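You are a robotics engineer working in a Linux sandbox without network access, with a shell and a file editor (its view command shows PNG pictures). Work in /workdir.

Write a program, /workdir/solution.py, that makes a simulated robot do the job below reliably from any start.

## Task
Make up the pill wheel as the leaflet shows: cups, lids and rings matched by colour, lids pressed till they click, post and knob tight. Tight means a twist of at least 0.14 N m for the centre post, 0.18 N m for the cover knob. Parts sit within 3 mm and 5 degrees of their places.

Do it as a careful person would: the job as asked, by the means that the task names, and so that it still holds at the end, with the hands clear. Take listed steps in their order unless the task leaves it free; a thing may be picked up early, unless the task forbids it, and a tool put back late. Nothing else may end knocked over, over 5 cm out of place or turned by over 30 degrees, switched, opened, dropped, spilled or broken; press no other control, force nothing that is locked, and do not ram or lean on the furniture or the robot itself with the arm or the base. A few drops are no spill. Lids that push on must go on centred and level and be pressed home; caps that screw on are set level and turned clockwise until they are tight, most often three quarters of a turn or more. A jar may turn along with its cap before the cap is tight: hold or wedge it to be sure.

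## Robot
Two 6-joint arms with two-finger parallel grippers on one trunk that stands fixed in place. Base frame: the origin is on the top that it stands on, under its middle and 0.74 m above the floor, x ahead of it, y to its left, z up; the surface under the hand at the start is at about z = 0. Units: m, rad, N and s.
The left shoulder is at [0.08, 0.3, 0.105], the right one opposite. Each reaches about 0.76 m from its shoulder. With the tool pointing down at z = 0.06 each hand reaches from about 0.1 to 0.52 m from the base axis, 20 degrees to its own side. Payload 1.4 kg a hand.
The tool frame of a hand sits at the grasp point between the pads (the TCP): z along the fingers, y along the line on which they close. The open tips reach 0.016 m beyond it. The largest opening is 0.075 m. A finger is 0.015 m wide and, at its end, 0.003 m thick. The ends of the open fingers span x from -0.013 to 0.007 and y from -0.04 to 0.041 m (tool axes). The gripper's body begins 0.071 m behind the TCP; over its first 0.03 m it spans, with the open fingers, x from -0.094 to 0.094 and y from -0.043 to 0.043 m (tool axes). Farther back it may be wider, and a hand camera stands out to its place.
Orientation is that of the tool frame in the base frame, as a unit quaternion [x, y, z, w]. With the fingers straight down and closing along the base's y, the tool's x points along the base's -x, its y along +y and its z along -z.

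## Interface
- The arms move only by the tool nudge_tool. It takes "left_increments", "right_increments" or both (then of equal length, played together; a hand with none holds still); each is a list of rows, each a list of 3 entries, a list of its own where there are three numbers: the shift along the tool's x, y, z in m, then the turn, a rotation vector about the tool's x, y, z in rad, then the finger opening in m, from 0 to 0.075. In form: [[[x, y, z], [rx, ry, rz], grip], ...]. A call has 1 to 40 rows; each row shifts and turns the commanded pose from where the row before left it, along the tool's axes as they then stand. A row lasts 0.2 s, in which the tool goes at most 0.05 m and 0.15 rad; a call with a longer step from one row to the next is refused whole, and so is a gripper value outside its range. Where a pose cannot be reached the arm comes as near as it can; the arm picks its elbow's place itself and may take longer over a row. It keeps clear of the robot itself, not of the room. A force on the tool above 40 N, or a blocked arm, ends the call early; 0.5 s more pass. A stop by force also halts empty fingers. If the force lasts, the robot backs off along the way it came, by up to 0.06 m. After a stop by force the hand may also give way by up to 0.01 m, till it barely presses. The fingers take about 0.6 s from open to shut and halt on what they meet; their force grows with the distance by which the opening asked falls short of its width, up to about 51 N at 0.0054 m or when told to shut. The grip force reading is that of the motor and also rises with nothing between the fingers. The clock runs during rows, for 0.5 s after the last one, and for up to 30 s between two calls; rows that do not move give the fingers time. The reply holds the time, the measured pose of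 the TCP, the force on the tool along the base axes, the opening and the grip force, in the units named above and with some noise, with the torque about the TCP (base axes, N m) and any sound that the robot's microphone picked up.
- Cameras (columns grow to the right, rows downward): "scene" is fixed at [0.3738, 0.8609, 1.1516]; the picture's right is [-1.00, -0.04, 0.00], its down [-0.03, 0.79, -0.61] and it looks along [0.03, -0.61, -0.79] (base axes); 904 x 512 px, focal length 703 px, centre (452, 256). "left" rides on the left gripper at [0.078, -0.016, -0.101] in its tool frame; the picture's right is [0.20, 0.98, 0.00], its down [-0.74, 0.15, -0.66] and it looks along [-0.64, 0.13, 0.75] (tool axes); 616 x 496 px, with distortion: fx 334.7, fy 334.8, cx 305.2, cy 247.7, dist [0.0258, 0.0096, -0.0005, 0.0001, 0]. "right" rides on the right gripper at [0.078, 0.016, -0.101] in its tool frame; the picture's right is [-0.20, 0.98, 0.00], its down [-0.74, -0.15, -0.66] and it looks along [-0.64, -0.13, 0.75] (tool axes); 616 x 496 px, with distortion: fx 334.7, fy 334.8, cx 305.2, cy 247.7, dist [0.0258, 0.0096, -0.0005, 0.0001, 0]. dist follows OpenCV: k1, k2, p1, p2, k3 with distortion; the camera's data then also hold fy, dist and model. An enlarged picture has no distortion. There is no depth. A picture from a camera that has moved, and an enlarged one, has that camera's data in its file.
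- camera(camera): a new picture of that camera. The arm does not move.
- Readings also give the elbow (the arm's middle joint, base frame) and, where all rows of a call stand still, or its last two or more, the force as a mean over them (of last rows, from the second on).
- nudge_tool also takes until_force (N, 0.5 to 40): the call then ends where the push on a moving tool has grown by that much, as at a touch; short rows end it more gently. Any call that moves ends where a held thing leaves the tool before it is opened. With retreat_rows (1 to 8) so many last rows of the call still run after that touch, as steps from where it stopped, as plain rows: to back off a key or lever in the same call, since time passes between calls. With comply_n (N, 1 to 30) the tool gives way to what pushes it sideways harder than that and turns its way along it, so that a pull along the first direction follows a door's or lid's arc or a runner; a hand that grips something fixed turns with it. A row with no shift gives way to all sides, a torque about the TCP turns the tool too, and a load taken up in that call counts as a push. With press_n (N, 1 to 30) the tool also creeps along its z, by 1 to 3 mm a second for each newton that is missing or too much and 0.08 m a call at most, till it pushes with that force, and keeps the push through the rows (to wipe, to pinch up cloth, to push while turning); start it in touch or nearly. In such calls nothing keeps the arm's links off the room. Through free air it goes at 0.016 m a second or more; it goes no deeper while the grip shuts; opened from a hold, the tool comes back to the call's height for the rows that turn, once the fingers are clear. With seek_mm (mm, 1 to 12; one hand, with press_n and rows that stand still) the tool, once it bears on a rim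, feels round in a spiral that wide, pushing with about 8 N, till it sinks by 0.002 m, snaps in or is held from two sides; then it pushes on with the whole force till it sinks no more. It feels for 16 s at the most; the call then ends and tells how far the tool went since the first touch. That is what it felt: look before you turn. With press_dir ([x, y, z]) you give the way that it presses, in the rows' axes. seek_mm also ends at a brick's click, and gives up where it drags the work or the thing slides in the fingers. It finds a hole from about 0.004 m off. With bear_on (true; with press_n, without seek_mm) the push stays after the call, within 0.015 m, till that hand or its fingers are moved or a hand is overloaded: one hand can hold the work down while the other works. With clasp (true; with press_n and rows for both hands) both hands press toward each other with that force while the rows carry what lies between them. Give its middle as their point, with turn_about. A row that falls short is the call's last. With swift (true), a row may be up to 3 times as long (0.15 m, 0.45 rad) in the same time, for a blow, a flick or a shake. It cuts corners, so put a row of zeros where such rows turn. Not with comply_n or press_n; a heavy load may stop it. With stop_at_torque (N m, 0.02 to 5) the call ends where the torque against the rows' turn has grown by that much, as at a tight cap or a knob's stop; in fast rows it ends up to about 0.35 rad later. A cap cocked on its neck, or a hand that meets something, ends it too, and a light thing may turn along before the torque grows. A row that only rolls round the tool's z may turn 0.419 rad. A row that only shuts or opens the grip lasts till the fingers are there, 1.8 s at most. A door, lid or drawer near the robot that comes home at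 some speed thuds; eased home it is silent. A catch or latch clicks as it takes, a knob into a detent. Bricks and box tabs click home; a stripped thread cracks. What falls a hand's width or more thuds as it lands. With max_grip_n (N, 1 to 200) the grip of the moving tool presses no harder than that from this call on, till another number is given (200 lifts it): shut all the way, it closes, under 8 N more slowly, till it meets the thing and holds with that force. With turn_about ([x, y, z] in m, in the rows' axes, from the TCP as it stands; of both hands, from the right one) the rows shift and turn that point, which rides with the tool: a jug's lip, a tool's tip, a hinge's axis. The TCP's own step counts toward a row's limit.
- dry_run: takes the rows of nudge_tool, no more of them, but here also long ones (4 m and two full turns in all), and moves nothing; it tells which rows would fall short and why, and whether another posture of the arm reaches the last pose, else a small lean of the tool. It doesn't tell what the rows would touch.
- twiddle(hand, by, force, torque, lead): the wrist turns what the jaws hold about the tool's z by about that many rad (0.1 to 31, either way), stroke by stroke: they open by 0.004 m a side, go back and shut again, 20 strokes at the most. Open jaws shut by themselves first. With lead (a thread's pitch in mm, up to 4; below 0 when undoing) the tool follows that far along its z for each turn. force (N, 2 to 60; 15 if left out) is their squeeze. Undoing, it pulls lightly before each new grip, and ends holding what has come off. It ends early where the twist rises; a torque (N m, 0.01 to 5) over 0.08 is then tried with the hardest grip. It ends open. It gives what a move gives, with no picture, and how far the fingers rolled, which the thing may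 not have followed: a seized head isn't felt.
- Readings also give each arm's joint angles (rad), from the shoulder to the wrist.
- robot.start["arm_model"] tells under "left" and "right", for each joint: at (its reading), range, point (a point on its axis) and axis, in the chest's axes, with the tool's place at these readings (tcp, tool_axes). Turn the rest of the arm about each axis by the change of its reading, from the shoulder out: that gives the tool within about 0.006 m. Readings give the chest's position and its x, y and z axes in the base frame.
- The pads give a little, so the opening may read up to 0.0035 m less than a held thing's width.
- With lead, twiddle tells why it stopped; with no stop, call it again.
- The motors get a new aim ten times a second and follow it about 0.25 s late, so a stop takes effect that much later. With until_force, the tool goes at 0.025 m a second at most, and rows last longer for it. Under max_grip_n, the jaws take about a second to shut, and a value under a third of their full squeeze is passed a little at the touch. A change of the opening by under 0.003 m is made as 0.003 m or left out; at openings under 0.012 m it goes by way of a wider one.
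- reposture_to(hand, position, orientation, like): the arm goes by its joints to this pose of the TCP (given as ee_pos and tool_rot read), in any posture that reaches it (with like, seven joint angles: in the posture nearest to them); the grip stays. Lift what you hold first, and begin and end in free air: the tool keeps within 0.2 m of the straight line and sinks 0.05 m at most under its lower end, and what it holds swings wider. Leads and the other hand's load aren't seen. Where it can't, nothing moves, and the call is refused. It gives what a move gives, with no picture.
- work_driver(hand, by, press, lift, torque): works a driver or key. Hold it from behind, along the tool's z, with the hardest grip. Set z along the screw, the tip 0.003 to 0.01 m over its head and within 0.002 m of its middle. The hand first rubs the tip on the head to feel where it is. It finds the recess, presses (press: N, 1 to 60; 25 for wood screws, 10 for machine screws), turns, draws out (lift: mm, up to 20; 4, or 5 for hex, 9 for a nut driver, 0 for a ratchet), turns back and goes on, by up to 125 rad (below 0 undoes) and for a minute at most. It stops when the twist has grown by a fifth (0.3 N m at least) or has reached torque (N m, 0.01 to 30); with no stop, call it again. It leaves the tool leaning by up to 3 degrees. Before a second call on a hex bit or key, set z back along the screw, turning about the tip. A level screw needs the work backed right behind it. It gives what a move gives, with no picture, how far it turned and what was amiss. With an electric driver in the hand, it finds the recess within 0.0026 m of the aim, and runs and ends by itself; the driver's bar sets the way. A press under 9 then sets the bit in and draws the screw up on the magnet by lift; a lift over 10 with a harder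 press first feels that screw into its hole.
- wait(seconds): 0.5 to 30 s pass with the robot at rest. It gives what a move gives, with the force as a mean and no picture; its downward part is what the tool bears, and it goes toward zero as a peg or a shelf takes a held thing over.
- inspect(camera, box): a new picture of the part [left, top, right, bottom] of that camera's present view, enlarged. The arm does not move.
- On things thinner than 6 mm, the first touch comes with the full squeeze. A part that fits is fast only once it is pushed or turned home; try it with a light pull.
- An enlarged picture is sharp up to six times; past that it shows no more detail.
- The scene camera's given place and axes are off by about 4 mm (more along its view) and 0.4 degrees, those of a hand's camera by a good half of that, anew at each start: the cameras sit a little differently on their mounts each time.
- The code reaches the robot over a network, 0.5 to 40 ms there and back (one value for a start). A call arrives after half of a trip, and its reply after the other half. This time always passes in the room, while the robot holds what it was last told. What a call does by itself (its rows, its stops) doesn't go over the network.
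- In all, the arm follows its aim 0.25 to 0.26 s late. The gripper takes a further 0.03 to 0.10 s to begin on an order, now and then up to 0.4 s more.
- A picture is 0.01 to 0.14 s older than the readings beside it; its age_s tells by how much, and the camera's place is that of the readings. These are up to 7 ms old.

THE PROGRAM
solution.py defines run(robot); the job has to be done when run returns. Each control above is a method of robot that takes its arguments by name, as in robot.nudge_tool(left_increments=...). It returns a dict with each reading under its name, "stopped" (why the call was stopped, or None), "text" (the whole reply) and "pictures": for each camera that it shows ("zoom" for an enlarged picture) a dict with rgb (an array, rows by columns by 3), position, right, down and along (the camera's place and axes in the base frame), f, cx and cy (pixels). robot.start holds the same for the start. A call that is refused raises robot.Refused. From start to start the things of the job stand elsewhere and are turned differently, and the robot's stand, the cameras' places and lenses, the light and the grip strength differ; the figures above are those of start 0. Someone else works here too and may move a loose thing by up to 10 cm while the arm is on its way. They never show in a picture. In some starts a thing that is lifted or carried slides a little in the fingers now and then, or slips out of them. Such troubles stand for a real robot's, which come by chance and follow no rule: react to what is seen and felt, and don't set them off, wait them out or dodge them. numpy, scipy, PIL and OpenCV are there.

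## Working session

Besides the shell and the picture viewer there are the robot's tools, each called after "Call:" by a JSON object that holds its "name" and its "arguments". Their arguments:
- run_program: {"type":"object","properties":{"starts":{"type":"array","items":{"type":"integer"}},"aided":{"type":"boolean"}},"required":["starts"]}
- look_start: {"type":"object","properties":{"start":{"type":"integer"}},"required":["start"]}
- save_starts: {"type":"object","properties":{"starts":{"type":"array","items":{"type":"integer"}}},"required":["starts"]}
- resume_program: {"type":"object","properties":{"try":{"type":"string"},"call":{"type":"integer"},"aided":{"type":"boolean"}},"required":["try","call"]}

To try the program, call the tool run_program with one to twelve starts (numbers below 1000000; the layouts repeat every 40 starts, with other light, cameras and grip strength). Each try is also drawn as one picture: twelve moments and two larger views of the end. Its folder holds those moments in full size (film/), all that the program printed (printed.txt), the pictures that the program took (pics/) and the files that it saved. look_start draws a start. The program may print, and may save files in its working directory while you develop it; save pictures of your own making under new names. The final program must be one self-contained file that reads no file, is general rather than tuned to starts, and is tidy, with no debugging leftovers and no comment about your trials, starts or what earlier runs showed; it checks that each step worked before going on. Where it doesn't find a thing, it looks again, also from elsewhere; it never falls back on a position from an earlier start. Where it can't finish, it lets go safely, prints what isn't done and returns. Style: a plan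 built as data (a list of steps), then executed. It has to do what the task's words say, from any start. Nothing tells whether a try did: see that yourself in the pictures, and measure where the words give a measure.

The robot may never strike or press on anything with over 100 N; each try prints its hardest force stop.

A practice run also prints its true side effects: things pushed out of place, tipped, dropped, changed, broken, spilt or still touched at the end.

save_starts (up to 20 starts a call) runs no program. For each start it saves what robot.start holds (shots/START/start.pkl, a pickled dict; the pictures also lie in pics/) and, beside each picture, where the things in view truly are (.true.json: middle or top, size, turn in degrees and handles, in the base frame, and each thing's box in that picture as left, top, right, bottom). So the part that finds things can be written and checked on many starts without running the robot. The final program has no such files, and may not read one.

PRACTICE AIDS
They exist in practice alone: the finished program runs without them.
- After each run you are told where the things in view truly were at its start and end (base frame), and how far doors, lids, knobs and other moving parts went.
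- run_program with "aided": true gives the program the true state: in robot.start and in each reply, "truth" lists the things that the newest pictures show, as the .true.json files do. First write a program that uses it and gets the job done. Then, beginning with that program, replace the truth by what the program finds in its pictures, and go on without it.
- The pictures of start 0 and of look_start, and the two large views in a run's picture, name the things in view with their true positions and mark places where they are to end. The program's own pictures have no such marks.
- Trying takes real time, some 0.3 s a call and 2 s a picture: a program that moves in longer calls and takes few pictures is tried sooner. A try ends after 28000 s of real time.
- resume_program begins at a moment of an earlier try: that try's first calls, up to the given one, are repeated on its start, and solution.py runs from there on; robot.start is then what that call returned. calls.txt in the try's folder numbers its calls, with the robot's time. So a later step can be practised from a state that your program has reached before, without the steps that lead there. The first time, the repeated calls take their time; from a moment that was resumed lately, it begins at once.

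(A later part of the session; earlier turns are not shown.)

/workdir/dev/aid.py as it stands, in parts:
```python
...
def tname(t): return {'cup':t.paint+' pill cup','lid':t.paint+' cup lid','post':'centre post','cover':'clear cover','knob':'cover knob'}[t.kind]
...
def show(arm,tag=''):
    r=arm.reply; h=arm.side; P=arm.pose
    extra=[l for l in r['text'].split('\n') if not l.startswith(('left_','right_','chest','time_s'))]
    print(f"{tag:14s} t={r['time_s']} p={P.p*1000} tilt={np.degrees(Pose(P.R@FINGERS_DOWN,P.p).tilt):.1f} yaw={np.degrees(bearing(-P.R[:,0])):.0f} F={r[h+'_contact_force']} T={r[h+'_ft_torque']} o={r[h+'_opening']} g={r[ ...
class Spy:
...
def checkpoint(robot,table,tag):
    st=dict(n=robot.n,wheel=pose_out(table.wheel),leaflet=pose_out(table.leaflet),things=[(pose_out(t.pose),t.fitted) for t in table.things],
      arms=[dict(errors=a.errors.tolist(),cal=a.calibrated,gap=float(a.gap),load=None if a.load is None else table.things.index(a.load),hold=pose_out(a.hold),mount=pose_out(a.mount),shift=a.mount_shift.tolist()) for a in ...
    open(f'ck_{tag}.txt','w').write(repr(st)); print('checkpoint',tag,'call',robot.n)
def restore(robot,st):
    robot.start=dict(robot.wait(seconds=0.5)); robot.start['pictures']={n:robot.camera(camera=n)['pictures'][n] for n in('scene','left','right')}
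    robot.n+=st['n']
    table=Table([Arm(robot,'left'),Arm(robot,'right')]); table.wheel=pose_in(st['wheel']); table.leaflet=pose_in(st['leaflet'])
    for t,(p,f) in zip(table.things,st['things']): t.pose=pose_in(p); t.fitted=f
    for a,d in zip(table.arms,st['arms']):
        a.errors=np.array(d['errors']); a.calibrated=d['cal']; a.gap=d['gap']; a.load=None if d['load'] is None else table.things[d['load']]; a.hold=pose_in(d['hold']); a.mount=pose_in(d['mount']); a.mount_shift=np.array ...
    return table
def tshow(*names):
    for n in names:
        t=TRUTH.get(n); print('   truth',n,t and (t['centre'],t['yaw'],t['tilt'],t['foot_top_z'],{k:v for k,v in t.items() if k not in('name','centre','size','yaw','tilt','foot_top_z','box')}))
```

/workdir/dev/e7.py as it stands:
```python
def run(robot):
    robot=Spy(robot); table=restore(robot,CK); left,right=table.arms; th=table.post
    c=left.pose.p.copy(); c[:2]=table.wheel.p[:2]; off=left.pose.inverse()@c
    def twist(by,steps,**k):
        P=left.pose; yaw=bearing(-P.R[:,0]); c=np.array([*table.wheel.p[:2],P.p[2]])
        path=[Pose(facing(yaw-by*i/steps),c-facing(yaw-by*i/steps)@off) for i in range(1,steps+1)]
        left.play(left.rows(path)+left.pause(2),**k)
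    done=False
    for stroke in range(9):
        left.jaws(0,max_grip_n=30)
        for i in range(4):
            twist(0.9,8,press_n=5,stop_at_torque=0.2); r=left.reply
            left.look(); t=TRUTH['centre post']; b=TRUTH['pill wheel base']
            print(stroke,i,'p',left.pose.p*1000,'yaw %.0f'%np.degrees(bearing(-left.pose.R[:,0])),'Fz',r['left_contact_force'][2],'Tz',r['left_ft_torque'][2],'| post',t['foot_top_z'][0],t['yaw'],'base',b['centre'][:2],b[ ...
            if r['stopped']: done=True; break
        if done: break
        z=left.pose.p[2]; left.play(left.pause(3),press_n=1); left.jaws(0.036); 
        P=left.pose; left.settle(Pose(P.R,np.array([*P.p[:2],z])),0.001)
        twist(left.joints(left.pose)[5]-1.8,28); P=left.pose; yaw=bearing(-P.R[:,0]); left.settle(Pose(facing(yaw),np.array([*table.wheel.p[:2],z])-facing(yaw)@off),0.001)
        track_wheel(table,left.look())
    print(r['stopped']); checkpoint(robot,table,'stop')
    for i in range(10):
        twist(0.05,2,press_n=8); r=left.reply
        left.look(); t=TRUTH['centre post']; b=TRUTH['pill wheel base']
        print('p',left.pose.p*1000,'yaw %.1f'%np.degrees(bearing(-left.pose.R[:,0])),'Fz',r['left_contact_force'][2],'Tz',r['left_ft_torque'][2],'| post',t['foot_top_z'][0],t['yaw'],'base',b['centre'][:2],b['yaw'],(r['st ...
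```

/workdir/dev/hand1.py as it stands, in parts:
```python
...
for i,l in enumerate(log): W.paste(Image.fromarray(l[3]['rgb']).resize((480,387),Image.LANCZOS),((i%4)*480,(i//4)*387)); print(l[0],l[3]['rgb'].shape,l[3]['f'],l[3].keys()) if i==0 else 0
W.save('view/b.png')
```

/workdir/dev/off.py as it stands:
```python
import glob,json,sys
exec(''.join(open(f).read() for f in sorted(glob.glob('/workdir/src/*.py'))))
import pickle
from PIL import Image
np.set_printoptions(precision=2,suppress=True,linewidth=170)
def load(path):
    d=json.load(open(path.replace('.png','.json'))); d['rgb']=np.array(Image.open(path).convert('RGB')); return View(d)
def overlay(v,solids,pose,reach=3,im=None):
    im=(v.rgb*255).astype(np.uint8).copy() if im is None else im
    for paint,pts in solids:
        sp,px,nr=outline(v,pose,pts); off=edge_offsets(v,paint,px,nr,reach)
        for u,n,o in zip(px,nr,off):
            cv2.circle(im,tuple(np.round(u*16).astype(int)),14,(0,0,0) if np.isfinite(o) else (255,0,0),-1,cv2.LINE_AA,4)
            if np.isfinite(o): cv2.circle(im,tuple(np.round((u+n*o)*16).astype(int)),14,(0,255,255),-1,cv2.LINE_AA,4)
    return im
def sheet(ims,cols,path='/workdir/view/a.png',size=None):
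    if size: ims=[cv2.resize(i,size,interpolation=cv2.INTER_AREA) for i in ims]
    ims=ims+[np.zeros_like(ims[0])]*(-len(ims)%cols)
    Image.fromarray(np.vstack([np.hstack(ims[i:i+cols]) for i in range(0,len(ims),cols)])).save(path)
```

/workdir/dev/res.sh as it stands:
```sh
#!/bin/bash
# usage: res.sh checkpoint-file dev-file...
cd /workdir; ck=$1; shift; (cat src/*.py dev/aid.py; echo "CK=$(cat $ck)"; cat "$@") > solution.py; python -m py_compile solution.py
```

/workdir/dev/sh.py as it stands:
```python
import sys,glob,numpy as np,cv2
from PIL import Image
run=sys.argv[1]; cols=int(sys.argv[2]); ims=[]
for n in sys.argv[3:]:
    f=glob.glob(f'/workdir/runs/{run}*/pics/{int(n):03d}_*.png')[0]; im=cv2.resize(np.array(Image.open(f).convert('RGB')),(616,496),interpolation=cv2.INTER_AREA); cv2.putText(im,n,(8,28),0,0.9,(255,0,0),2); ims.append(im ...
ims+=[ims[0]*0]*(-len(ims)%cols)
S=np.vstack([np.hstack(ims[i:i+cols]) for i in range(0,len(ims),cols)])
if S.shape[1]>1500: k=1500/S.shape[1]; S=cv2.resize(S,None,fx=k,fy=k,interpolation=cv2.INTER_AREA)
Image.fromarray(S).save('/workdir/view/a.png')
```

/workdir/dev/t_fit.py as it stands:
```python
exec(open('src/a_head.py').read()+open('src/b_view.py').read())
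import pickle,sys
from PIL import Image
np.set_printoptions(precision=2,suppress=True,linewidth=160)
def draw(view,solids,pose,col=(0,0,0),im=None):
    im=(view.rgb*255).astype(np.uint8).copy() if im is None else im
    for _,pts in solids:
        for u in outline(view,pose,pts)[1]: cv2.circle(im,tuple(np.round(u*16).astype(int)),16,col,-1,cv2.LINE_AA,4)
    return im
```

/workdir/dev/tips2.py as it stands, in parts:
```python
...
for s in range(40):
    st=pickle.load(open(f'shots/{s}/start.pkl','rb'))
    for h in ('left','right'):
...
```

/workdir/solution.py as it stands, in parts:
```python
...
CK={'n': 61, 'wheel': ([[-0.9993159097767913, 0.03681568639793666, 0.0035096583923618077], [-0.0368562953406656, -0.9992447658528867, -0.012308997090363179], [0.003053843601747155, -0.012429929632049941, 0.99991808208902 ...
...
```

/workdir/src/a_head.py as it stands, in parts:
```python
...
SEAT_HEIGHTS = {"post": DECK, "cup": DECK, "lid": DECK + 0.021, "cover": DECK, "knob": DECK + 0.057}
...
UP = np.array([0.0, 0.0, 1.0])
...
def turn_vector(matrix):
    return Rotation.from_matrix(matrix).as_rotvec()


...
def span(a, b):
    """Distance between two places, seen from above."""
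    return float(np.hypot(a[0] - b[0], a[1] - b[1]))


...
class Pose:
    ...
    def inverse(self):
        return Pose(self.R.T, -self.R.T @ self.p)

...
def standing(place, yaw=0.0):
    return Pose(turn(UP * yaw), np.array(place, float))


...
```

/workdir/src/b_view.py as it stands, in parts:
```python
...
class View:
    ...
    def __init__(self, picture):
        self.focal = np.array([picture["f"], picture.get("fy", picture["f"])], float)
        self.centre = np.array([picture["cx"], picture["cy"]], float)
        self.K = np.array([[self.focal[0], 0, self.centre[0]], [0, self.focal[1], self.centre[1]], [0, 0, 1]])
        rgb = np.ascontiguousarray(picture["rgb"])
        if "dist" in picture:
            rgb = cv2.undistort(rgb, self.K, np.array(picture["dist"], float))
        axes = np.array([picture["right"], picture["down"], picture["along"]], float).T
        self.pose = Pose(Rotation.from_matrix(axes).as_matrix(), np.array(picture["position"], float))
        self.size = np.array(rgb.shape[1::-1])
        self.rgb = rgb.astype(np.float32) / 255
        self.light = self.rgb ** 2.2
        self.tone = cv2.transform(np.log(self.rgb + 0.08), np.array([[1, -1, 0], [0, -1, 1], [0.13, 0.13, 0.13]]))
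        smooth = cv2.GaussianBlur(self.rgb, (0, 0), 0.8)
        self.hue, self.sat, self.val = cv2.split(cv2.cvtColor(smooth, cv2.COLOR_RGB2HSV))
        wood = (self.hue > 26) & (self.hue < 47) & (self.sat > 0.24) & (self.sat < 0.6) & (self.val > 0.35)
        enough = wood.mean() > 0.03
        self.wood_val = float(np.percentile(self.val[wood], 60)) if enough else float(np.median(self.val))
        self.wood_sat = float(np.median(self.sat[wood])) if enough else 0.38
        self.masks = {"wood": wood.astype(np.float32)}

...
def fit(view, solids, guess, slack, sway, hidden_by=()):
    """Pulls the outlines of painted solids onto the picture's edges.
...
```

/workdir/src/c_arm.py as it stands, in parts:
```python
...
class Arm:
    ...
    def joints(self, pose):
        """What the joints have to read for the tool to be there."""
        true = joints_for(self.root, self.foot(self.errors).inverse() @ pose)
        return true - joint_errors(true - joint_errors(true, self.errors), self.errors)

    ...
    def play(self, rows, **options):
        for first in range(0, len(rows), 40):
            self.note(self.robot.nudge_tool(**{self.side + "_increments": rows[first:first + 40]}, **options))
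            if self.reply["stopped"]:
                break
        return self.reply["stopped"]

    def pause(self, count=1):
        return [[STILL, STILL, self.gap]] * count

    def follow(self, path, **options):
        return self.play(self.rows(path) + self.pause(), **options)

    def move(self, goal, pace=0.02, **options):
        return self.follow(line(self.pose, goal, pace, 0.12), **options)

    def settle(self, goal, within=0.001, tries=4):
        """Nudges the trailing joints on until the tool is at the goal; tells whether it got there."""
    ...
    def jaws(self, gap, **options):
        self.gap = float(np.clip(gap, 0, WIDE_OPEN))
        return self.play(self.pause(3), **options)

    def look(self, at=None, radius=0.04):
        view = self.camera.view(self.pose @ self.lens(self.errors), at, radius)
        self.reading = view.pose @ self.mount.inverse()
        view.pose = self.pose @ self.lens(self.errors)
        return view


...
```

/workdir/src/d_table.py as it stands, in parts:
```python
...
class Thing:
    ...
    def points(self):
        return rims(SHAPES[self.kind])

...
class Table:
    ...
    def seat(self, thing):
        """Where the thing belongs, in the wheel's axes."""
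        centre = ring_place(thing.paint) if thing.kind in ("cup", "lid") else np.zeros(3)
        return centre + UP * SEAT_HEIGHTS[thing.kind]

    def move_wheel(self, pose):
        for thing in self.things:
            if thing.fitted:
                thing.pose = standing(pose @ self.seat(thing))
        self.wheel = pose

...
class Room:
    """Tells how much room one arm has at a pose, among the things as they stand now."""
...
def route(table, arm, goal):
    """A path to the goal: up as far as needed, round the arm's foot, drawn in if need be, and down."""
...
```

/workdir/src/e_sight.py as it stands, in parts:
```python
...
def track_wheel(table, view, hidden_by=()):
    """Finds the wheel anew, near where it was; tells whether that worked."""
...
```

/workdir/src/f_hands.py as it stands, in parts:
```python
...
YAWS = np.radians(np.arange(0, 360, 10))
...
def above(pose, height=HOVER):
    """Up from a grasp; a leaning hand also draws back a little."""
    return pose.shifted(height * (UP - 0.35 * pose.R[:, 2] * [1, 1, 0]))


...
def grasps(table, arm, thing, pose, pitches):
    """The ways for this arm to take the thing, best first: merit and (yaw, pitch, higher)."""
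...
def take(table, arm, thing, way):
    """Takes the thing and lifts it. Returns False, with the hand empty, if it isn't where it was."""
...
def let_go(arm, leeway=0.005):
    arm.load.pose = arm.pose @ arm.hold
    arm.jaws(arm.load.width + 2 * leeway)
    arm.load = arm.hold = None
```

```bash
cd /workdir && cat > dev/lay.py <<'E'
import sys; sys.path.insert(0,'dev')
from off import *
ims=[]
for s in range(40):
    st=pickle.load(open(f'shots/{s}/start.pkl','rb')); p=st['pictures']['scene']
    im=cv2.resize(p['rgb'],(452,256),interpolation=cv2.INTER_AREA); cv2.putText(im,str(s),(5,25),0,0.9,(255,0,0),2); ims.append(im)
    T={t['name']:t for t in json.load(open(f'shots/{s}/pics/000_scene.true.json'))['things']}
    w=T['pill wheel base']; 
    print(s,np.round(p['position'],2),round(p['f']),'wheel',w['centre'][:2],w['yaw'],'dL %.2f'%span(w['centre'],(0.06,0.3)),'n',len(T), [ (t['centre'][:2],t['yaw']) for n,t in T.items() if 'leaf' in n])
sheet(ims[:20],4,'view/a.png'); sheet(ims[20:],4,'view/b.png')
E
python dev/lay.py
```

```text
0 [0.37 0.86 1.15] 703 wheel [0.361, 0.046] -134.0 dL 0.39 n 16 []
1 [-0.24  1.23  1.36] 703 wheel [0.36, 0.15] -90.0 dL 0.34 n 16 []
2 [-0.33 -0.19  0.85] 608 wheel [0.396, 0.17] -135.0 dL 0.36 n 16 []
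3 [-0.47 -0.22  0.85] 520 wheel [0.292, 0.056] -139.0 dL 0.34 n 16 []
4 [-0.31 -0.11  0.77] 604 wheel [0.377, 0.1] -132.0 dL 0.37 n 16 []
5 [-0.38 -0.09  1.22] 675 wheel [0.398, 0.157] -129.0 dL 0.37 n 16 []
6 [-0.16  0.71  1.26] 674 wheel [0.24, 0.098] -3.0 dL 0.27 n 16 []
7 [-0.11 -0.03  0.96] 522 wheel [0.41, 0.154] -140.0 dL 0.38 n 16 []
8 [-0.28  1.03  1.55] 703 wheel [0.359, 0.118] 85.0 dL 0.35 n 16 []
9 [-0.06 -0.45  0.79] 566 wheel [0.334, 0.341] 2.0 dL 0.28 n 16 []
10 [-0.21 -0.36  1.28] 703 wheel [0.263, 0.285] 85.0 dL 0.20 n 16 []
11 [0.6  0.94 1.15] 703 wheel [0.292, 0.151] 43.0 dL 0.28 n 16 [([0.465, -0.262], -134.0)]
12 [0.06 0.63 0.93] 446 wheel [0.356, 0.08] -90.0 dL 0.37 n 16 []
13 [-0.23 -0.11  0.88] 528 wheel [0.351, 0.221] 45.0 dL 0.30 n 16 []
14 [-0.86 -0.27  1.38] 703 wheel [0.414, 0.09] -50.0 dL 0.41 n 16 []
15 [-0.98 -0.29  1.28] 703 wheel [0.438, 0.114] -134.0 dL 0.42 n 16 []
16 [-0.09 -0.38  0.95] 570 wheel [0.302, 0.26] -89.0 dL 0.25 n 16 []
17 [-0.23 -0.13  0.98] 555 wheel [0.299, 0.16] -131.0 dL 0.28 n 16 []
18 [-0.13  1.08  1.06] 703 wheel [0.295, 0.143] -178.0 dL 0.28 n 16 []
19 [-0.18  0.55  1.46] 676 wheel [0.303, 0.246] -95.0 dL 0.25 n 16 []
20 [0.45 0.96 1.19] 703 wheel [0.293, 0.149] 129.0 dL 0.28 n 16 []
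21 [-0.12 -0.08  0.98] 541 wheel [0.377, 0.143] 137.0 dL 0.35 n 16 []
22 [0.43 0.97 1.3 ] 667 wheel [0.448, 0.19] -134.0 dL 0.40 n 16 []
23 [-0.32 -0.2   0.84] 534 wheel [0.344, 0.129] -132.0 dL 0.33 n 16 []
24 [-1.07  0.02  1.2 ] 703 wheel [0.303, 0.151] -72.0 dL 0.29 n 16 []
25 [-0.09 -0.19  0.91] 438 wheel [0.418, 0.124] -138.0 dL 0.40 n 16 []
26 [0.02 0.27 1.12] 675 wheel [0.36, 0.15] -90.0 dL 0.34 n 16 []
27 [-0.02  0.67  0.9 ] 510 wheel [0.333, 0.143] -91.0 dL 0.31 n 16 []
28 [-0.1  -0.32  1.  ] 691 wheel [0.334, 0.147] -88.0 dL 0.31 n 16 []
29 [-0.06 -0.37  0.99] 502 wheel [0.31, 0.2] -90.0 dL 0.27 n 16 []
30 [-0.15 -0.36  0.96] 635 wheel [0.303, 0.326] -90.0 dL 0.24 n 16 []
31 [-0.22 -0.16  0.95] 538 wheel [0.43, 0.146] -141.0 dL 0.40 n 16 []
32 [-1.04 -0.74  1.18] 703 wheel [0.26, 0.35] -90.0 dL 0.21 n 16 []
33 [0.41 0.75 1.01] 553 wheel [0.306, 0.185] 58.0 dL 0.27 n 16 []
34 [-0.13 -0.41  0.75] 571 wheel [0.267, 0.142] 177.0 dL 0.26 n 16 []
35 [ 0.04 -0.31  1.  ] 616 wheel [0.31, 0.3] -90.0 dL 0.25 n 16 []
36 [0.35 0.82 0.96] 526 wheel [0.376, 0.212] -130.0 dL 0.33 n 16 []
37 [-0.26 -0.24  0.62] 597 wheel [0.38, 0.184] -136.0 dL 0.34 n 16 []
38 [-0.45  1.07  1.39] 703 wheel [0.236, 0.097] 173.0 dL 0.27 n 16 []
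39 [-0.38 -0.2   0.74] 513 wheel [0.336, 0.09] -135.0 dL 0.35 n 16 []
```

View /workdir/view/a.png

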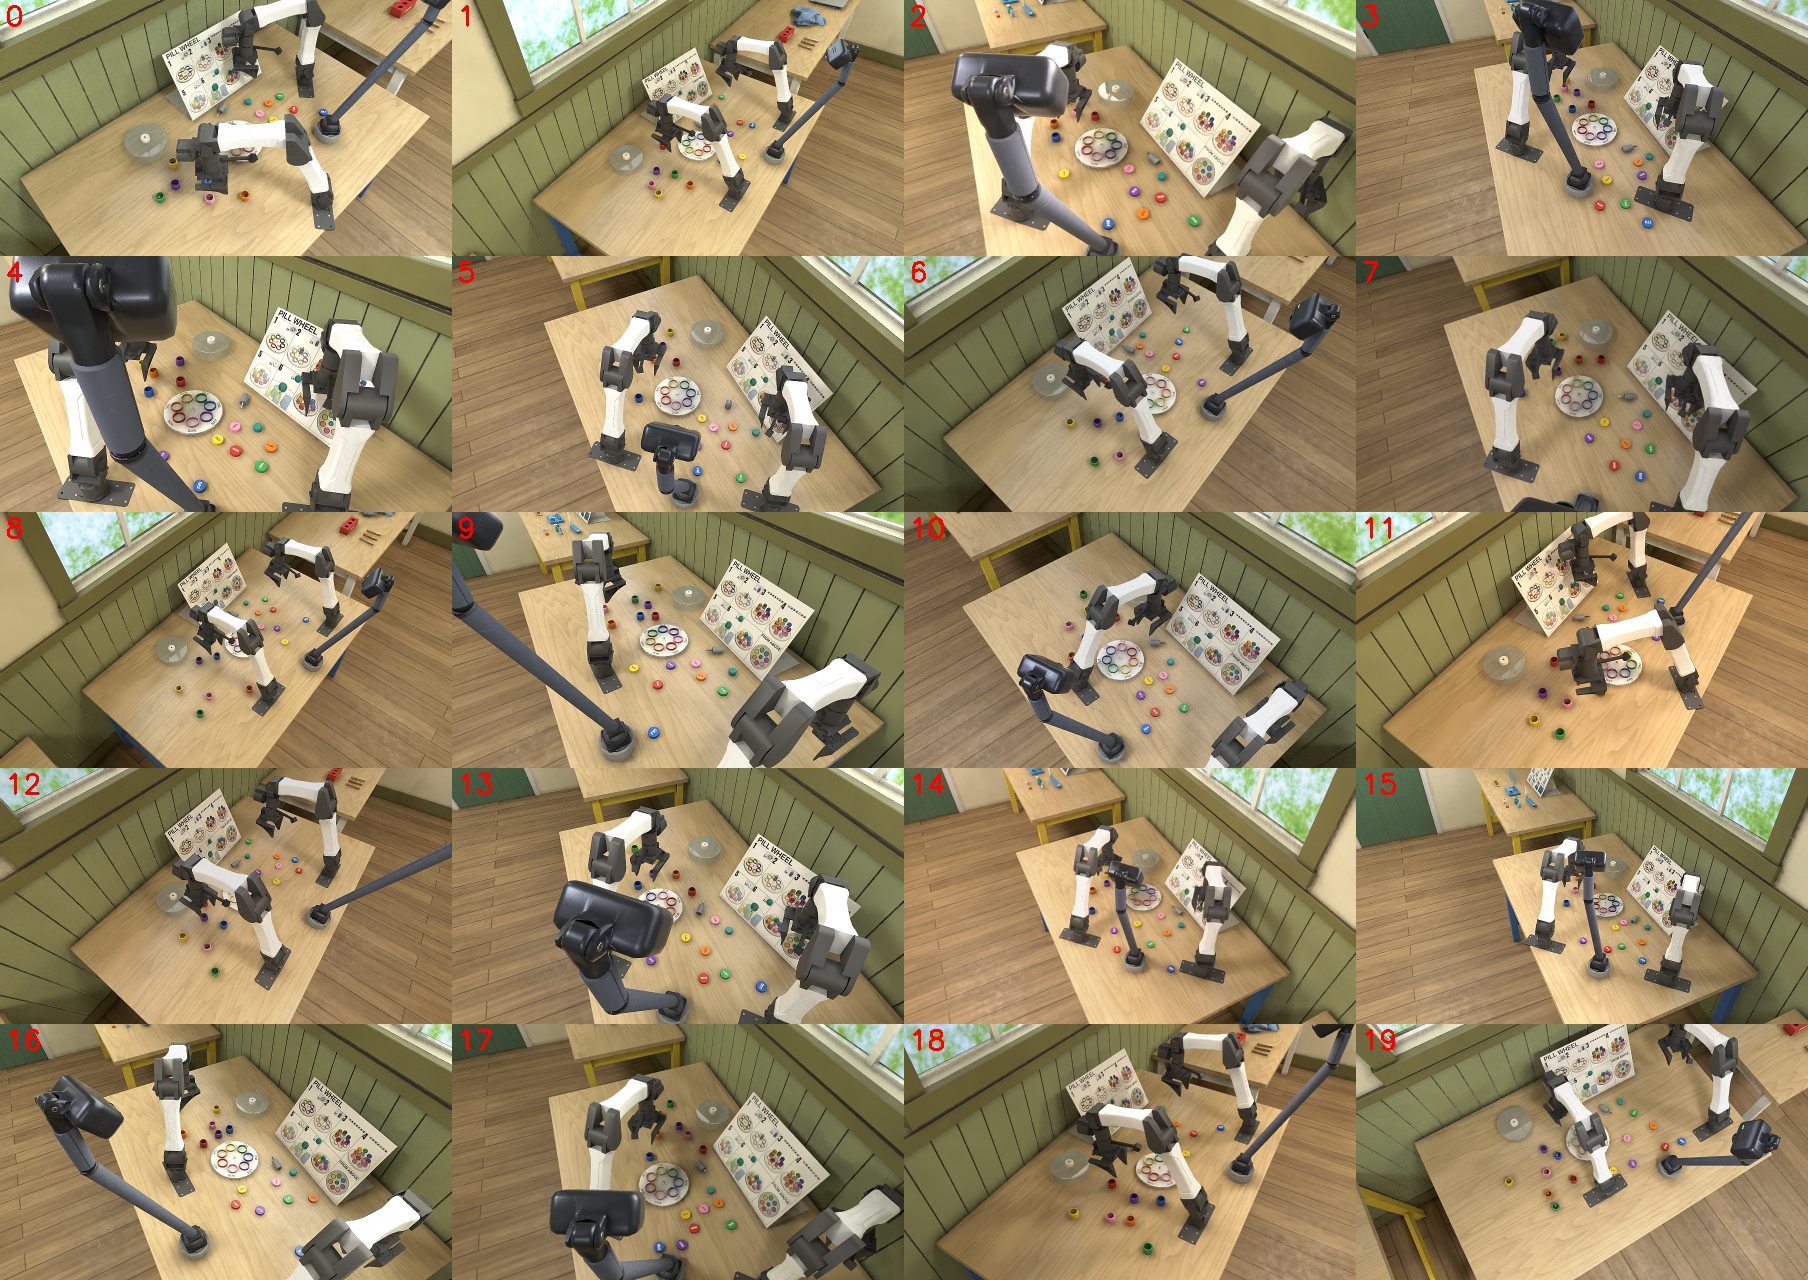

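```bash
cd /workdir && cat runs/012_start28/ck_stop.txt | cut -c1-200; ls runs/012_start28; tail -3 runs/012_start28/calls.txt | cut -c1-200; python - <<'E'
import json
for t in json.load(open('shots/28/pics/000_scene.true.json'))['things']: print(t['name'],t['centre'])
for s in range(40):
    names=[t['name'] for t in json.load(open(f'shots/{s}/pics/000_scene.true.json'))['things']]
    if s<3: print(s,names)
E
```

```text
{'n': 182, 'wheel': ([[-0.9995792676883508, 0.028885873349383112, 0.002625629155459895], [-0.02891403214828756, -0.9995168105094515, -0.011407201845375128], [0.0022948534912695974, -0.0114783199927837
calls.txt
ck_stop.txt
film
film.png
pics
printed.txt
solution.py
200 294.2 s camera
201 295.6 s nudge_tool
202 295.6 s camera
pill wheel base [0.334, 0.147, 0.013]
red pill cup [0.378, 0.312, 0.014]
orange pill cup [0.298, 0.359, 0.014]
yellow pill cup [0.329, 0.439, 0.014]
green pill cup [0.254, 0.597, 0.014]
blue pill cup [0.193, 0.238, 0.014]
purple pill cup [0.433, 0.381, 0.014]
pink pill cup [0.418, 0.468, 0.014]
clear cover [0.571, 0.278, 0.029]
red cup lid [0.361, -0.186, 0.006]
orange cup lid [0.406, -0.116, 0.006]
yellow cup lid [0.282, -0.012, 0.006]
green cup lid [0.404, -0.326, 0.006]
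purple cup lid [0.203, -0.008, 0.006]
pink cup lid [0.299, -0.081, 0.006]
centre post [0.483, -0.053, 0.034]
0 ['pill wheel base', 'red pill cup', 'orange pill cup', 'yellow pill cup', 'green pill cup', 'blue pill cup', 'purple pill cup', 'pink pill cup', 'clear cover', 'red cup lid', 'orange cup lid', 'yellow cup lid', 'green cup lid', 'blue cup lid', 'pink cup lid', 'centre post']
1 ['pill wheel base', 'red pill cup', 'orange pill cup', 'yellow pill cup', 'green pill cup', 'purple pill cup', 'pink pill cup', 'clear cover', 'red cup lid', 'orange cup lid', 'yellow cup lid', 'green cup lid', 'blue cup lid', 'purple cup lid', 'centre post', 'cover knob']
2 ['pill wheel base', 'red pill cup', 'orange pill cup', 'yellow pill cup', 'green pill cup', 'blue pill cup', 'purple pill cup', 'pink pill cup', 'clear cover', 'red cup lid', 'orange cup lid', 'yellow cup lid', 'green cup lid', 'blue cup lid', 'purple cup lid', 'pink cup lid']
```

```bash
cd /workdir && cat > dev/e8.py <<'E'
def seat_yaw(table,arm,thing,release=0.004):
    room=Room(table,arm,thing); best=[]
    for yaw in YAWS:
        pose=standing(table.wheel@table.seat(thing),yaw)@arm.hold.inverse()
        reserve=arm.reserve(pose)
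        if reserve>0.02: best.append((min(room.at(pose,thing.width+2*release),0.008)*100+0.3*min(reserve/0.15,1)-0.02*abs(arm.joints(pose)[5]),yaw))
    print('seat yaw',max(best)); return max(best)[1]
def inhand(arm,tag):
    th=arm.load; P=arm.pose@arm.hold
    v=arm.look(P@th.points.mean(0),0.035); f,sh=fit(v,[(th.paint,th.points)],arm.pose@arm.hold,0.004,0.03); h=arm.pose.inverse()@f
    print('  in hand',tag,'%.2f'%sh,h.p*1000,np.degrees(turn_vector(h.R@arm.hold.R.T)),'hold',arm.hold.p*1000)
def put(table,left,th,force):
    G=grasps(table,left,th,th.pose,(0,0.2,0.4)); print(th,G[0])
    print(take(table,left,th,G[0][1]),th.pose.p*1000); show(left,'taken'); tshow(tname(th)); inhand(left,'grasp')
    left.move(above(left.pose,0.03)); yaw=seat_yaw(table,left,th)
    def goal(h): return standing(table.wheel@(table.seat(th)+UP*h),yaw)@left.hold.inverse()
    left.follow(route(table,left,goal(0.035))); print(track_wheel(table,left.look()),table.wheel.p*1000); inhand(left,'over')
    left.settle(goal(0.016),0.001); print(track_wheel(table,left.look()),table.wheel.p*1000)
    print(left.settle(goal(0.012),0.0007,5)); show(left,'aligned'); left.look(table.wheel@table.seat(th),0.04); tshow(tname(th)); print('   want',(table.wheel@table.seat(th))*1000,'est',(left.pose@left.hold).p*1000)
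    left.play(left.pause(10),press_n=force); show(left,'pressed'); print((left.pose@left.hold).p*1000); inhand(left,'pressed'); tshow(tname(th),'pill wheel base')
    let_go(left,0.004); show(left,'let go'); th.fitted=True; table.move_wheel(table.wheel); left.move(above(left.pose,0.03)); left.look(th.middle,0.04); tshow(tname(th))
def run(robot):
    robot=Spy(robot); table=restore(robot,CK); left,right=table.arms; th=table.post
    SEAT_HEIGHTS['post']=0.014
    let_go(left); th.fitted=True; table.move_wheel(table.wheel); left.move(above(left.pose,0.06)); show(left,'up')
    put(table,left,table.cups['yellow'],3)
    put(table,left,table.cups['orange'],3)
    checkpoint(robot,table,'cups')
    th=table.lids['yellow']; put(table,left,th,4)
    checkpoint(robot,table,'lid')
    left.jaws(0,max_grip_n=10); R=left.pose.R; top=table.wheel@(table.seat(th)+UP*0.011)
    def at(h): return Pose(R,top+UP*h-R@np.array([0.001,0,0.016]))
    left.settle(at(0.012),0.001); left.settle(at(0.007),0.001)
    for f in (5,10,15,20,25):
        left.play(left.pause(6),press_n=f); show(left,f'press {f}'); left.look(top,0.04); tshow(tname(th))
E
dev/res.sh runs/012_start28/ck_stop.txt dev/e8.py
```

```text
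(no output)
```

Call:
{"name": "resume_program", "arguments": {"try": "012_start28", "call": 182, "aided": true}}

```text
start 28: the program crashed; ended at 317 s after 34 calls; force stops 0; side effects: none; picture: runs/013_start28/film.png
truly, at the start (base frame, m): pill wheel base middle [0.334, 0.147, 0.013], turned -88.0 degrees; red pill cup middle [0.378, 0.312, 0.014], turned -95.0 degrees; orange pill cup middle [0.298, 0.359, 0.014], turned -29.0 degrees; yellow pill cup middle [0.329, 0.439, 0.014], turned -161.0 degrees; green pill cup middle [0.254, 0.597, 0.014], turned -166.0 degrees; blue pill cup middle [0.193, 0.238, 0.014], turned -172.0 degrees; purple pill cup middle [0.433, 0.381, 0.014], turned -87.0 degrees; pink pill cup middle [0.418, 0.468, 0.014], turned 128.0 degrees; clear cover middle [0.571, 0.278, 0.029], turned 166.0 degrees; red cup lid middle [0.361, -0.186, 0.006], turned -77.0 degrees; orange cup lid middle [0.406, -0.116, 0.006], turned 7.0 degrees; yellow cup lid middle [0.282, -0.012, 0.006], turned -110.0 degrees; green cup lid middle [0.404, -0.326, 0.006], turned -55.0 degrees; purple cup lid middle [0.203, -0.008, 0.006], turned -63.0 degrees; pink cup lid middle [0.299, -0.081, 0.006], turned -71.0 degrees; centre post middle [0.483, -0.053, 0.034], turned 18.0 degrees
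truly, at the end (base frame, m): pill wheel base middle [0.334, 0.146, 0.013], turned -88.0 degrees; red pill cup middle [0.378, 0.312, 0.014], turned -95.0 degrees; orange pill cup middle [0.312, 0.296, 0.014], turned -28.0 degrees; yellow pill cup middle [0.345, 0.204, 0.028], turned 149.0 degrees; blue pill cup middle [0.193, 0.238, 0.014], turned -172.0 degrees; purple pill cup middle [0.433, 0.381, 0.014], turned -87.0 degrees; clear cover middle [0.571, 0.278, 0.029], turned 166.0 degrees; red cup lid middle [0.361, -0.186, 0.006], turned -77.0 degrees; orange cup lid middle [0.406, -0.116, 0.006], turned 7.0 degrees; yellow cup lid middle [0.282, -0.012, 0.006], turned -110.0 degrees; green cup lid middle [0.404, -0.326, 0.006], turned -55.0 degrees; blue cup lid middle [0.301, -0.28, 0.006], turned -35.0 degrees; purple cup lid middle [0.203, -0.008, 0.006], turned -63.0 degrees; pink cup lid middle [0.299, -0.081, 0.006], turned -71.0 degrees; centre post middle [0.334, 0.146, 0.048], turned 129.0 degrees; cover knob middle [0.481, -0.107, 0.009], turned 21.0 degrees
.45 146.98   0.04]
False
aligned        t=307.9 p=[345.21 204.62  52.91] tilt=0.1 yaw=-20 F=[-1.2, 0.5, 0.1] T=[-0.03, -0.01, -0.01] o=0.0336 g=13.0  ["left joints allow a turn about the tool's z of: [2.094, -2.094]"]
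   truth yellow pill cup ([0.345, 0.203, 0.04], 149.0, 1, [0.026, 0.054], {})
   want [344.21 203.95  12.18] est [345.05 204.54  23.72]
pressed        t=310.4 p=[345.34 204.27  40.59] tilt=0.4 yaw=-20 F=[3.2, -0.7, 3.9] T=[-0.01, 0.07, 0.03] o=0.0336 g=13.0  ["left joints allow a turn about the tool's z of: [2.094, -2.094]"]
[345.19 204.35  11.72]
  in hand pressed 0.47 [ 9.05 -1.01 20.24] [0.15 0.4  0.05] hold [ 0.36  0.04 28.87]
   truth yellow pill cup ([0.345, 0.203, 0.028], 149.0, 1, [0.014, 0.042], {})
   truth pill wheel base ([0.334, 0.146, 0.013], -88.0, 0, [0.0, 0.025], {})
let go         t=312.6 p=[344.33 204.16  41.17] tilt=0.3 yaw=-20 F=[-0.5, 0.0, 0.8] T=[0.01, 0.02, -0.04] o=0.0428 g=0.0  ["left joints allow a turn about the tool's z of: [2.094, -2.094]"]
   truth yellow pill cup ([0.345, 0.204, 0.028], 149.0, 0, [0.014, 0.042], {})
orange cup (np.float64(1.2277647520342867), (np.float64(0.17453292519943295), 0, 0.0))
False [298. 359.   0.]
taken          t=316.7 p=[299.46 359.34  77.15] tilt=0.3 yaw=10 F=[5.8, 1.9, 2.1] T=[-0.09, 0.14, -0.05] o=0.0488 g=0.1  ["left joints allow a turn about the tool's z of: [2.094, -2.269]"]
   truth orange pill cup ([0.312, 0.296, 0.014], -28.0, 0, [0.0, 0.028], {})
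Traceback (most recent call last):
  File "solution.py", line 976, in run
    put(table,left,table.cups['orange'],3)
    ~~~^^^^^^^^^^^^^^^^^^^^^^^^^^^^^^^^^^^
  File "solution.py", line 963, in put
    print(take(table,left,th,G[0][1]),th.pose.p*1000); show(left,'taken'); tshow(tname(th)); inhand(left,'grasp')
                                                                                             ~~~~~~^^^^^^^^^^^^^^
  File "solution.py", line 958, in inhand
    th=arm.load; P=arm.pose@arm.hold
                   ~~~~~~~~^~~~~~~~~
  File "solution.py", line 81, in __matmul__
    return np.asarray(other, float) @ self.R.T + self.p
           ~~~~~~~~~~~~~~~~~~~~~~~~~^~~~~~~~~~
ValueError: matmul: Input operand 0 does not have enough dimensions (has 0, gufunc core with signature (n?,k),(k,m?)->(n?,m?) requires 1)
```

```bash
cd /workdir && head -12 runs/013_start28/printed.txt | cut -c1-220; ls runs/013_start28/pics | grep png | tail -14
```

```text
up             t=286.2 p=[333.58 145.7   89.37] tilt=0.7 yaw=51 F=[0.1, -0.2, -0.5] T=[-0.03, -0.05, -0.01] o=0.0358 g=0.0  ["left joints allow a turn about the tool's z of: [3.491, -0.698]"]
yellow cup (np.float64(1.2278096647675196), (np.float64(0.5235987755982988), 0, 0.0))
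True [328.47 441.09  -0.06]
taken          t=294.8 p=[328.73 441.43  28.81] tilt=0.2 yaw=30 F=[-0.6, -1.0, 1.6] T=[0.02, -0.05, -0.02] o=0.0336 g=14.0  ["left joints allow a turn about the tool's z of: [2.094, -2.094]"]
   truth yellow pill cup ([0.329, 0.438, 0.014], -161.0, 0, [0.0, 0.028], {})
  in hand grasp 0.81 [ 0.57  0.11 28.77] [-0.39 -0.12 -0.01] hold [ 0.36  0.04 28.87]
seat yaw (np.float64(0.761370830665461), np.float64(5.410520681182422))
True [333.75 146.76  -0.35]
  in hand over 0.69 [ 0.6   0.08 28.75] [-0.32 -0.01  0.1 ] hold [ 0.36  0.04 28.87]
True [333.45 146.98   0.04]
False
aligned        t=307.9 p=[345.21 204.62  52.91] tilt=0.1 yaw=-20 F=[-1.2, 0.5, 0.1] T=[-0.03, -0.01, -0.01] o=0.0336 g=13.0  ["left joints allow a turn about the tool's z of: [2.094, -2.094]"]
216_left.png
218_scene.png
219_left.png
220_right.png
224_zoom.png
228_zoom.png
232_left.png
233_zoom.png
238_left.png
244_zoom.png
246_zoom.png
249_zoom.png
252_zoom.png
```

```bash
cd /workdir && python dev/sh.py 013 3 224 228 232 233 238 244 246 249 252
```

```text
(no output)
```

View /workdir/view/a.png

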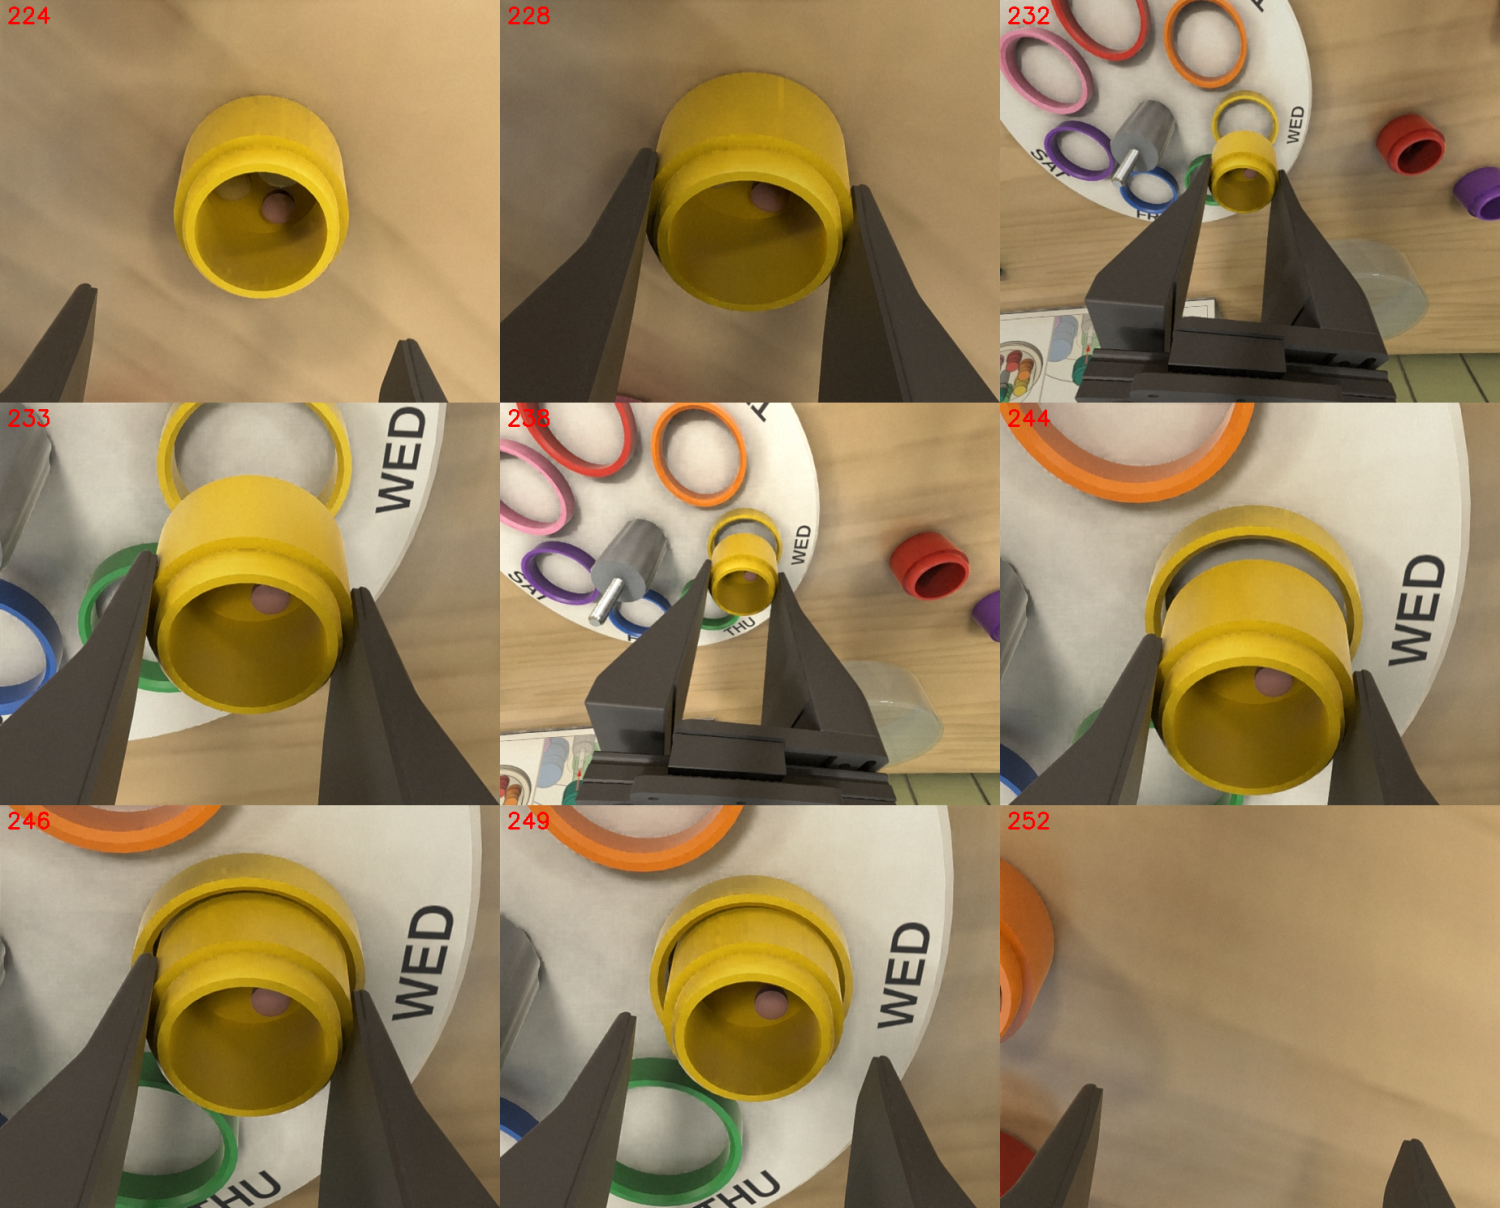

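```bash
cd /workdir && cat dev/prof.py dev/prof2.py dev/e5.py dev/v1.py; ls runs/009_start28 runs/009_start28/pics | head -60
```

```text
src=open('dev/cal3.py').read().split("if __name__")[0]; exec(src)
data={'cup':[],'lid':[]}
for s in [16,5,28,62]:
    d=pickle.load(open(f'runs/007_start{s}/log.pkl','rb'))
    if s==5: d['T'].pop('red pill cup')
    for h in ('left','right'):
        x,obs=pickle.load(open(f'dev/cal3_{s}_{h}.pkl','rb'))
        for l in d['log']:
            if l['h']!=h or l['n'] not in d['T']: continue
            kind='cup' if 'pill cup' in l['n'] else 'lid' if 'lid' in l['n'] else None
            if not kind: continue
            v0=View(l['pic']); t=v0.pose@mount(h).inverse(); q=KIN[h].ik(t.R,t.p,np.array(l['r'][h+'_joint angles'])[J])[0]
            v=View(l['zoom']); rel=v0.pose.inverse()@v.pose; v.pose=cam(h,q,x)@rel
            c=np.array(d['T'][l['n']]['centre']); c[2]=0; paint=l['n'].split()[0]; pts=rims(SHAPES[kind])
            u=v.project(c)
            if not(40<u[0]<570 and 40<u[1]<460): continue
            g,sc=match(v,paint,pts,standing(c),0.008)
            f,sh=fit(v,[(paint,pts)],g,0.005,1e-4)
            if sh<0.6: continue
            sp,px,nr=outline(v,f,pts,90); off=edge_offsets(v,paint,px,nr,4); ok=np.isfinite(off)
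            rng_=np.linalg.norm(f.p-v.pose.p)/np.linalg.norm(c-v.pose.p)-1
            data[kind].append(dict(v=(v.pose,v.focal,v.centre),c=c,e=(px+nr*off[:,None])[ok],n=nr[ok],paint=paint,rng=rng_,sh=sh,sc=v.scale(c)))
pickle.dump({k:[{**o,'v':(o['v'][0].R,o['v'][0].p,o['v'][1],o['v'][2])} for o in L] for k,L in data.items()},open('dev/prof.pkl','wb'))
for k,L in data.items():
    print(k,len(L),np.percentile([o['rng'] for o in L],[10,50,90])*100,np.median([o['sh'] for o in L]),np.median([o['sc'] for o in L]))
    for p in COLOURS: print('   ',p,np.round([o['rng']*100 for o in L if o['paint']==p],1))
def res(par,L):
    shape=par.reshape(-1,2); pts=rims(shape,count=120); out=[]
    for o in L:
        P,f,c=o['v']; loc=(pts+o['c']-P.p)@P.R; px=loc[:,:2]/loc[:,2:]*f+c
        r=((px@o['n'].T).max(0)-(o['e']*o['n']).sum(1))/o['sc']*1000
        w=np.ones(len(r))
        for _ in range(3):
            t=np.linalg.lstsq(o['n']*w[:,None],r*w,rcond=None)[0]; rr=r-o['n']@t; w=1/np.sqrt(1+(rr/0.2)**2)
        out.append(rr)
    return np.concatenate(out)
for k,L in data.items():
    p0=np.array(SHAPES[k]).ravel()
    if k=='lid': p0=np.array([0.018,0,0.018,0.0095,0.017,0.011])
    sol=least_squares(lambda p:np.r_[res(p,L)/0.15,(p-p0)/0.0002,p[1]/1e-6],p0,loss='soft_l1',x_scale=1e-3,diff_step=None)
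    print(k,sol.x*1000,np.percentile(np.abs(res(sol.x,L)),[50,90]),np.percentile(np.abs(res(p0,L)),[50,90]))
exec(open('dev/t_fit.py').read())
data=pickle.load(open('dev/prof.pkl','rb'))
def res(shape,L,free=True):
    pts=rims(shape,count=120); out=[];TT=[]
    for o in L:
        R,p,f,c=o['v']; loc=(pts+o['c']-p)@R; px=loc[:,:2]/loc[:,2:]*f+c
        r=((px@o['n'].T).max(0)-(o['e']*o['n']).sum(1))/o['sc']*1000
        w=np.ones(len(r))
        for _ in range(3):
            t=np.linalg.lstsq(o['n']*w[:,None],r*w,rcond=None)[0]; rr=r-o['n']@t; w=1/np.sqrt(1+(rr/0.2)**2)
        out.append(rr); TT.append(t)
    return np.concatenate(out),np.array(TT)
L=data['cup']
mk=lambda p:((p[0],0),(p[1],p[2]),(p[3],p[4]),(p[5],0.028),(p[6],0.0265))
p0=np.array([0.015,0.0165,0.002,0.0175,0.021,0.0150,0.0156])
sol=least_squares(lambda p:np.r_[res(mk(p),L)[0]/0.15,(p-p0)/0.0002],p0,loss='soft_l1',x_scale=1e-3)
r,T=res(mk(sol.x),L); print(sol.x*1000,np.percentile(np.abs(r),[50,90]),np.median(T,0))
r,T=res(((0.01743,0),(0.01742,0.02098),(0.01572,0.02569)),L); print(np.percentile(np.abs(r),[50,90]),np.median(T,0))
r,T=res(((0.01783,0),(0.01761,0.01039),(0.01672,0.01148)),data['lid']); print(np.percentile(np.abs(r),[50,90]),np.median(T,0))
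import json,glob
t=json.load(open(glob.glob('shots/16/pics/*scene*.true.json')[0]))
d=pickle.load(open('runs/006_start16/parts.pkl','rb')); ims=[]
for x,paint in ((d[0],'blue'),(d[1],'purple')):
    v=View([k for k in x if isinstance(k,dict) and 'rgb' in k][-1])
    c=v.cast(np.array([340,285.]) if paint=='blue' else np.array([500,190.]),0.014); c[2]=0
    pts=rims(mk(sol.x)); g,sc=match(v,paint,pts,standing(c),0.02); f,sh=fit(v,[(paint,pts)],g,0.02,0.03); print(sh)
    im=cv2.resize((v.rgb*255).astype(np.uint8),None,fx=3,fy=3,interpolation=cv2.INTER_CUBIC)
    for u in v.project(f@pts): cv2.circle(im,tuple(np.round(u*3+1).astype(int)),1,(255,255,255),-1)
    u=(v.project(f@pts.mean(0))*3).astype(int); u[0]=min(u[0],im.shape[1]-400); ims.append(im[u[1]-450:u[1]+450,u[0]-400:u[0]+400])
Image.fromarray(np.hstack(ims)).save('view/a.png')
def run(robot):
    left,right=Arm(robot,'left'),Arm(robot,'right'); table=Table([left,right]); truth_table(robot,table)
    right.follow(route(table,right,from_polar(right.root,[-0.9,0.2,0.15,0,0,0])))
    left.follow(route(table,left,from_polar(left.root,[1.2,0.2,0.15,0,0,0])))
    truth_table(robot,table)
    calibrate(table,left,table.wheel.p)
    print('errors',np.degrees(left.errors[:6]),left.errors[6:9]*1000,np.degrees(left.errors[9:]),left.mount_shift*1000); show(left,'cal')
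    log=[]
    for th in table.things:
        if th.pose is None: print('no',th); continue
        az=bearing(th.pose.p-left.root); best=None
        for pitch,dy in itertools.product((0,0.3,0.6,0.8),(0,0.8,-0.8)):
            R=facing(az+dy,pitch); pose=Pose(R,th.middle-R@[0,0,0.06])
            if left.reserve(pose)>0.03 and Room(table,left,other_arm=True).at(pose,0.075)>0.02: best=pose; break
        if best is None: print('far',th); continue
        left.follow(route(table,left,best)); v=left.look(th.middle,0.035)
        g,sc=match(v,th.paint,th.points,th.pose,0.015); f,sh=fit(v,[(th.paint,th.points)],g,0.005,1e-4); p=pinpoint(v,th,th.pose,0.015)
        print(f'{str(th):11s} r={span(th.pose.p,left.root):.2f} pitch={pitch} sc={sc:.2f} sh={sh:.2f} plane',(g.p-th.pose.p)*1000,'size',(f.p-th.pose.p)*1000,'mix',None if p is None else (p.p-th.pose.p)*1000, 'miss',(left.pose.p-best.p)*1000)
exec(open('dev/off.py').read())
ims=[]
for n,kind,paint in (('033','post','grey'),('042','cup','green'),('045','cup','blue'),('047','cup','purple'),('035','cup','red'),('064','cover','white')):
    v=load(f'runs/009_start28/pics/{n}_zoom.png'); th=Thing(kind,paint); h=th.points.mean(0)[2]; c=v.cast(v.size/2,h); c[2]=0
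    g,sc=match(v,paint,th.points,standing(c),0.02); f,sh=fit(v,[(paint,th.points)],g,0.005,1e-4); print(n,sc,sh,v.wood_val,v.wood_sat)
    ims.append(overlay(v,[(paint,th.points)],f))
sheet(ims,3)
runs/009_start28:
calls.txt
film
film.png
pics
printed.txt
solution.py

runs/009_start28/pics:
000_left.json
000_left.png
000_right.json
000_right.png
000_scene.json
000_scene.png
001_scene.json
001_scene.png
005_scene.json
005_scene.png
009_left.json
009_left.png
011_left.json
011_left.png
013_left.json
013_left.png
016_left.json
016_left.png
018_left.json
018_left.png
021_left.json
021_left.png
023_left.json
023_left.png
025_left.json
025_left.png
028_left.json
028_left.png
030_left.json
030_left.png
033_zoom.json
033_zoom.png
035_zoom.json
035_zoom.png
037_zoom.json
037_zoom.png
040_zoom.json
040_zoom.png
042_zoom.json
042_zoom.png
045_zoom.json
045_zoom.png
047_zoom.json
047_zoom.png
049_zoom.json
049_zoom.png
052_zoom.json
052_zoom.png
054_zoom.json
054_zoom.png
056_zoom.json
```

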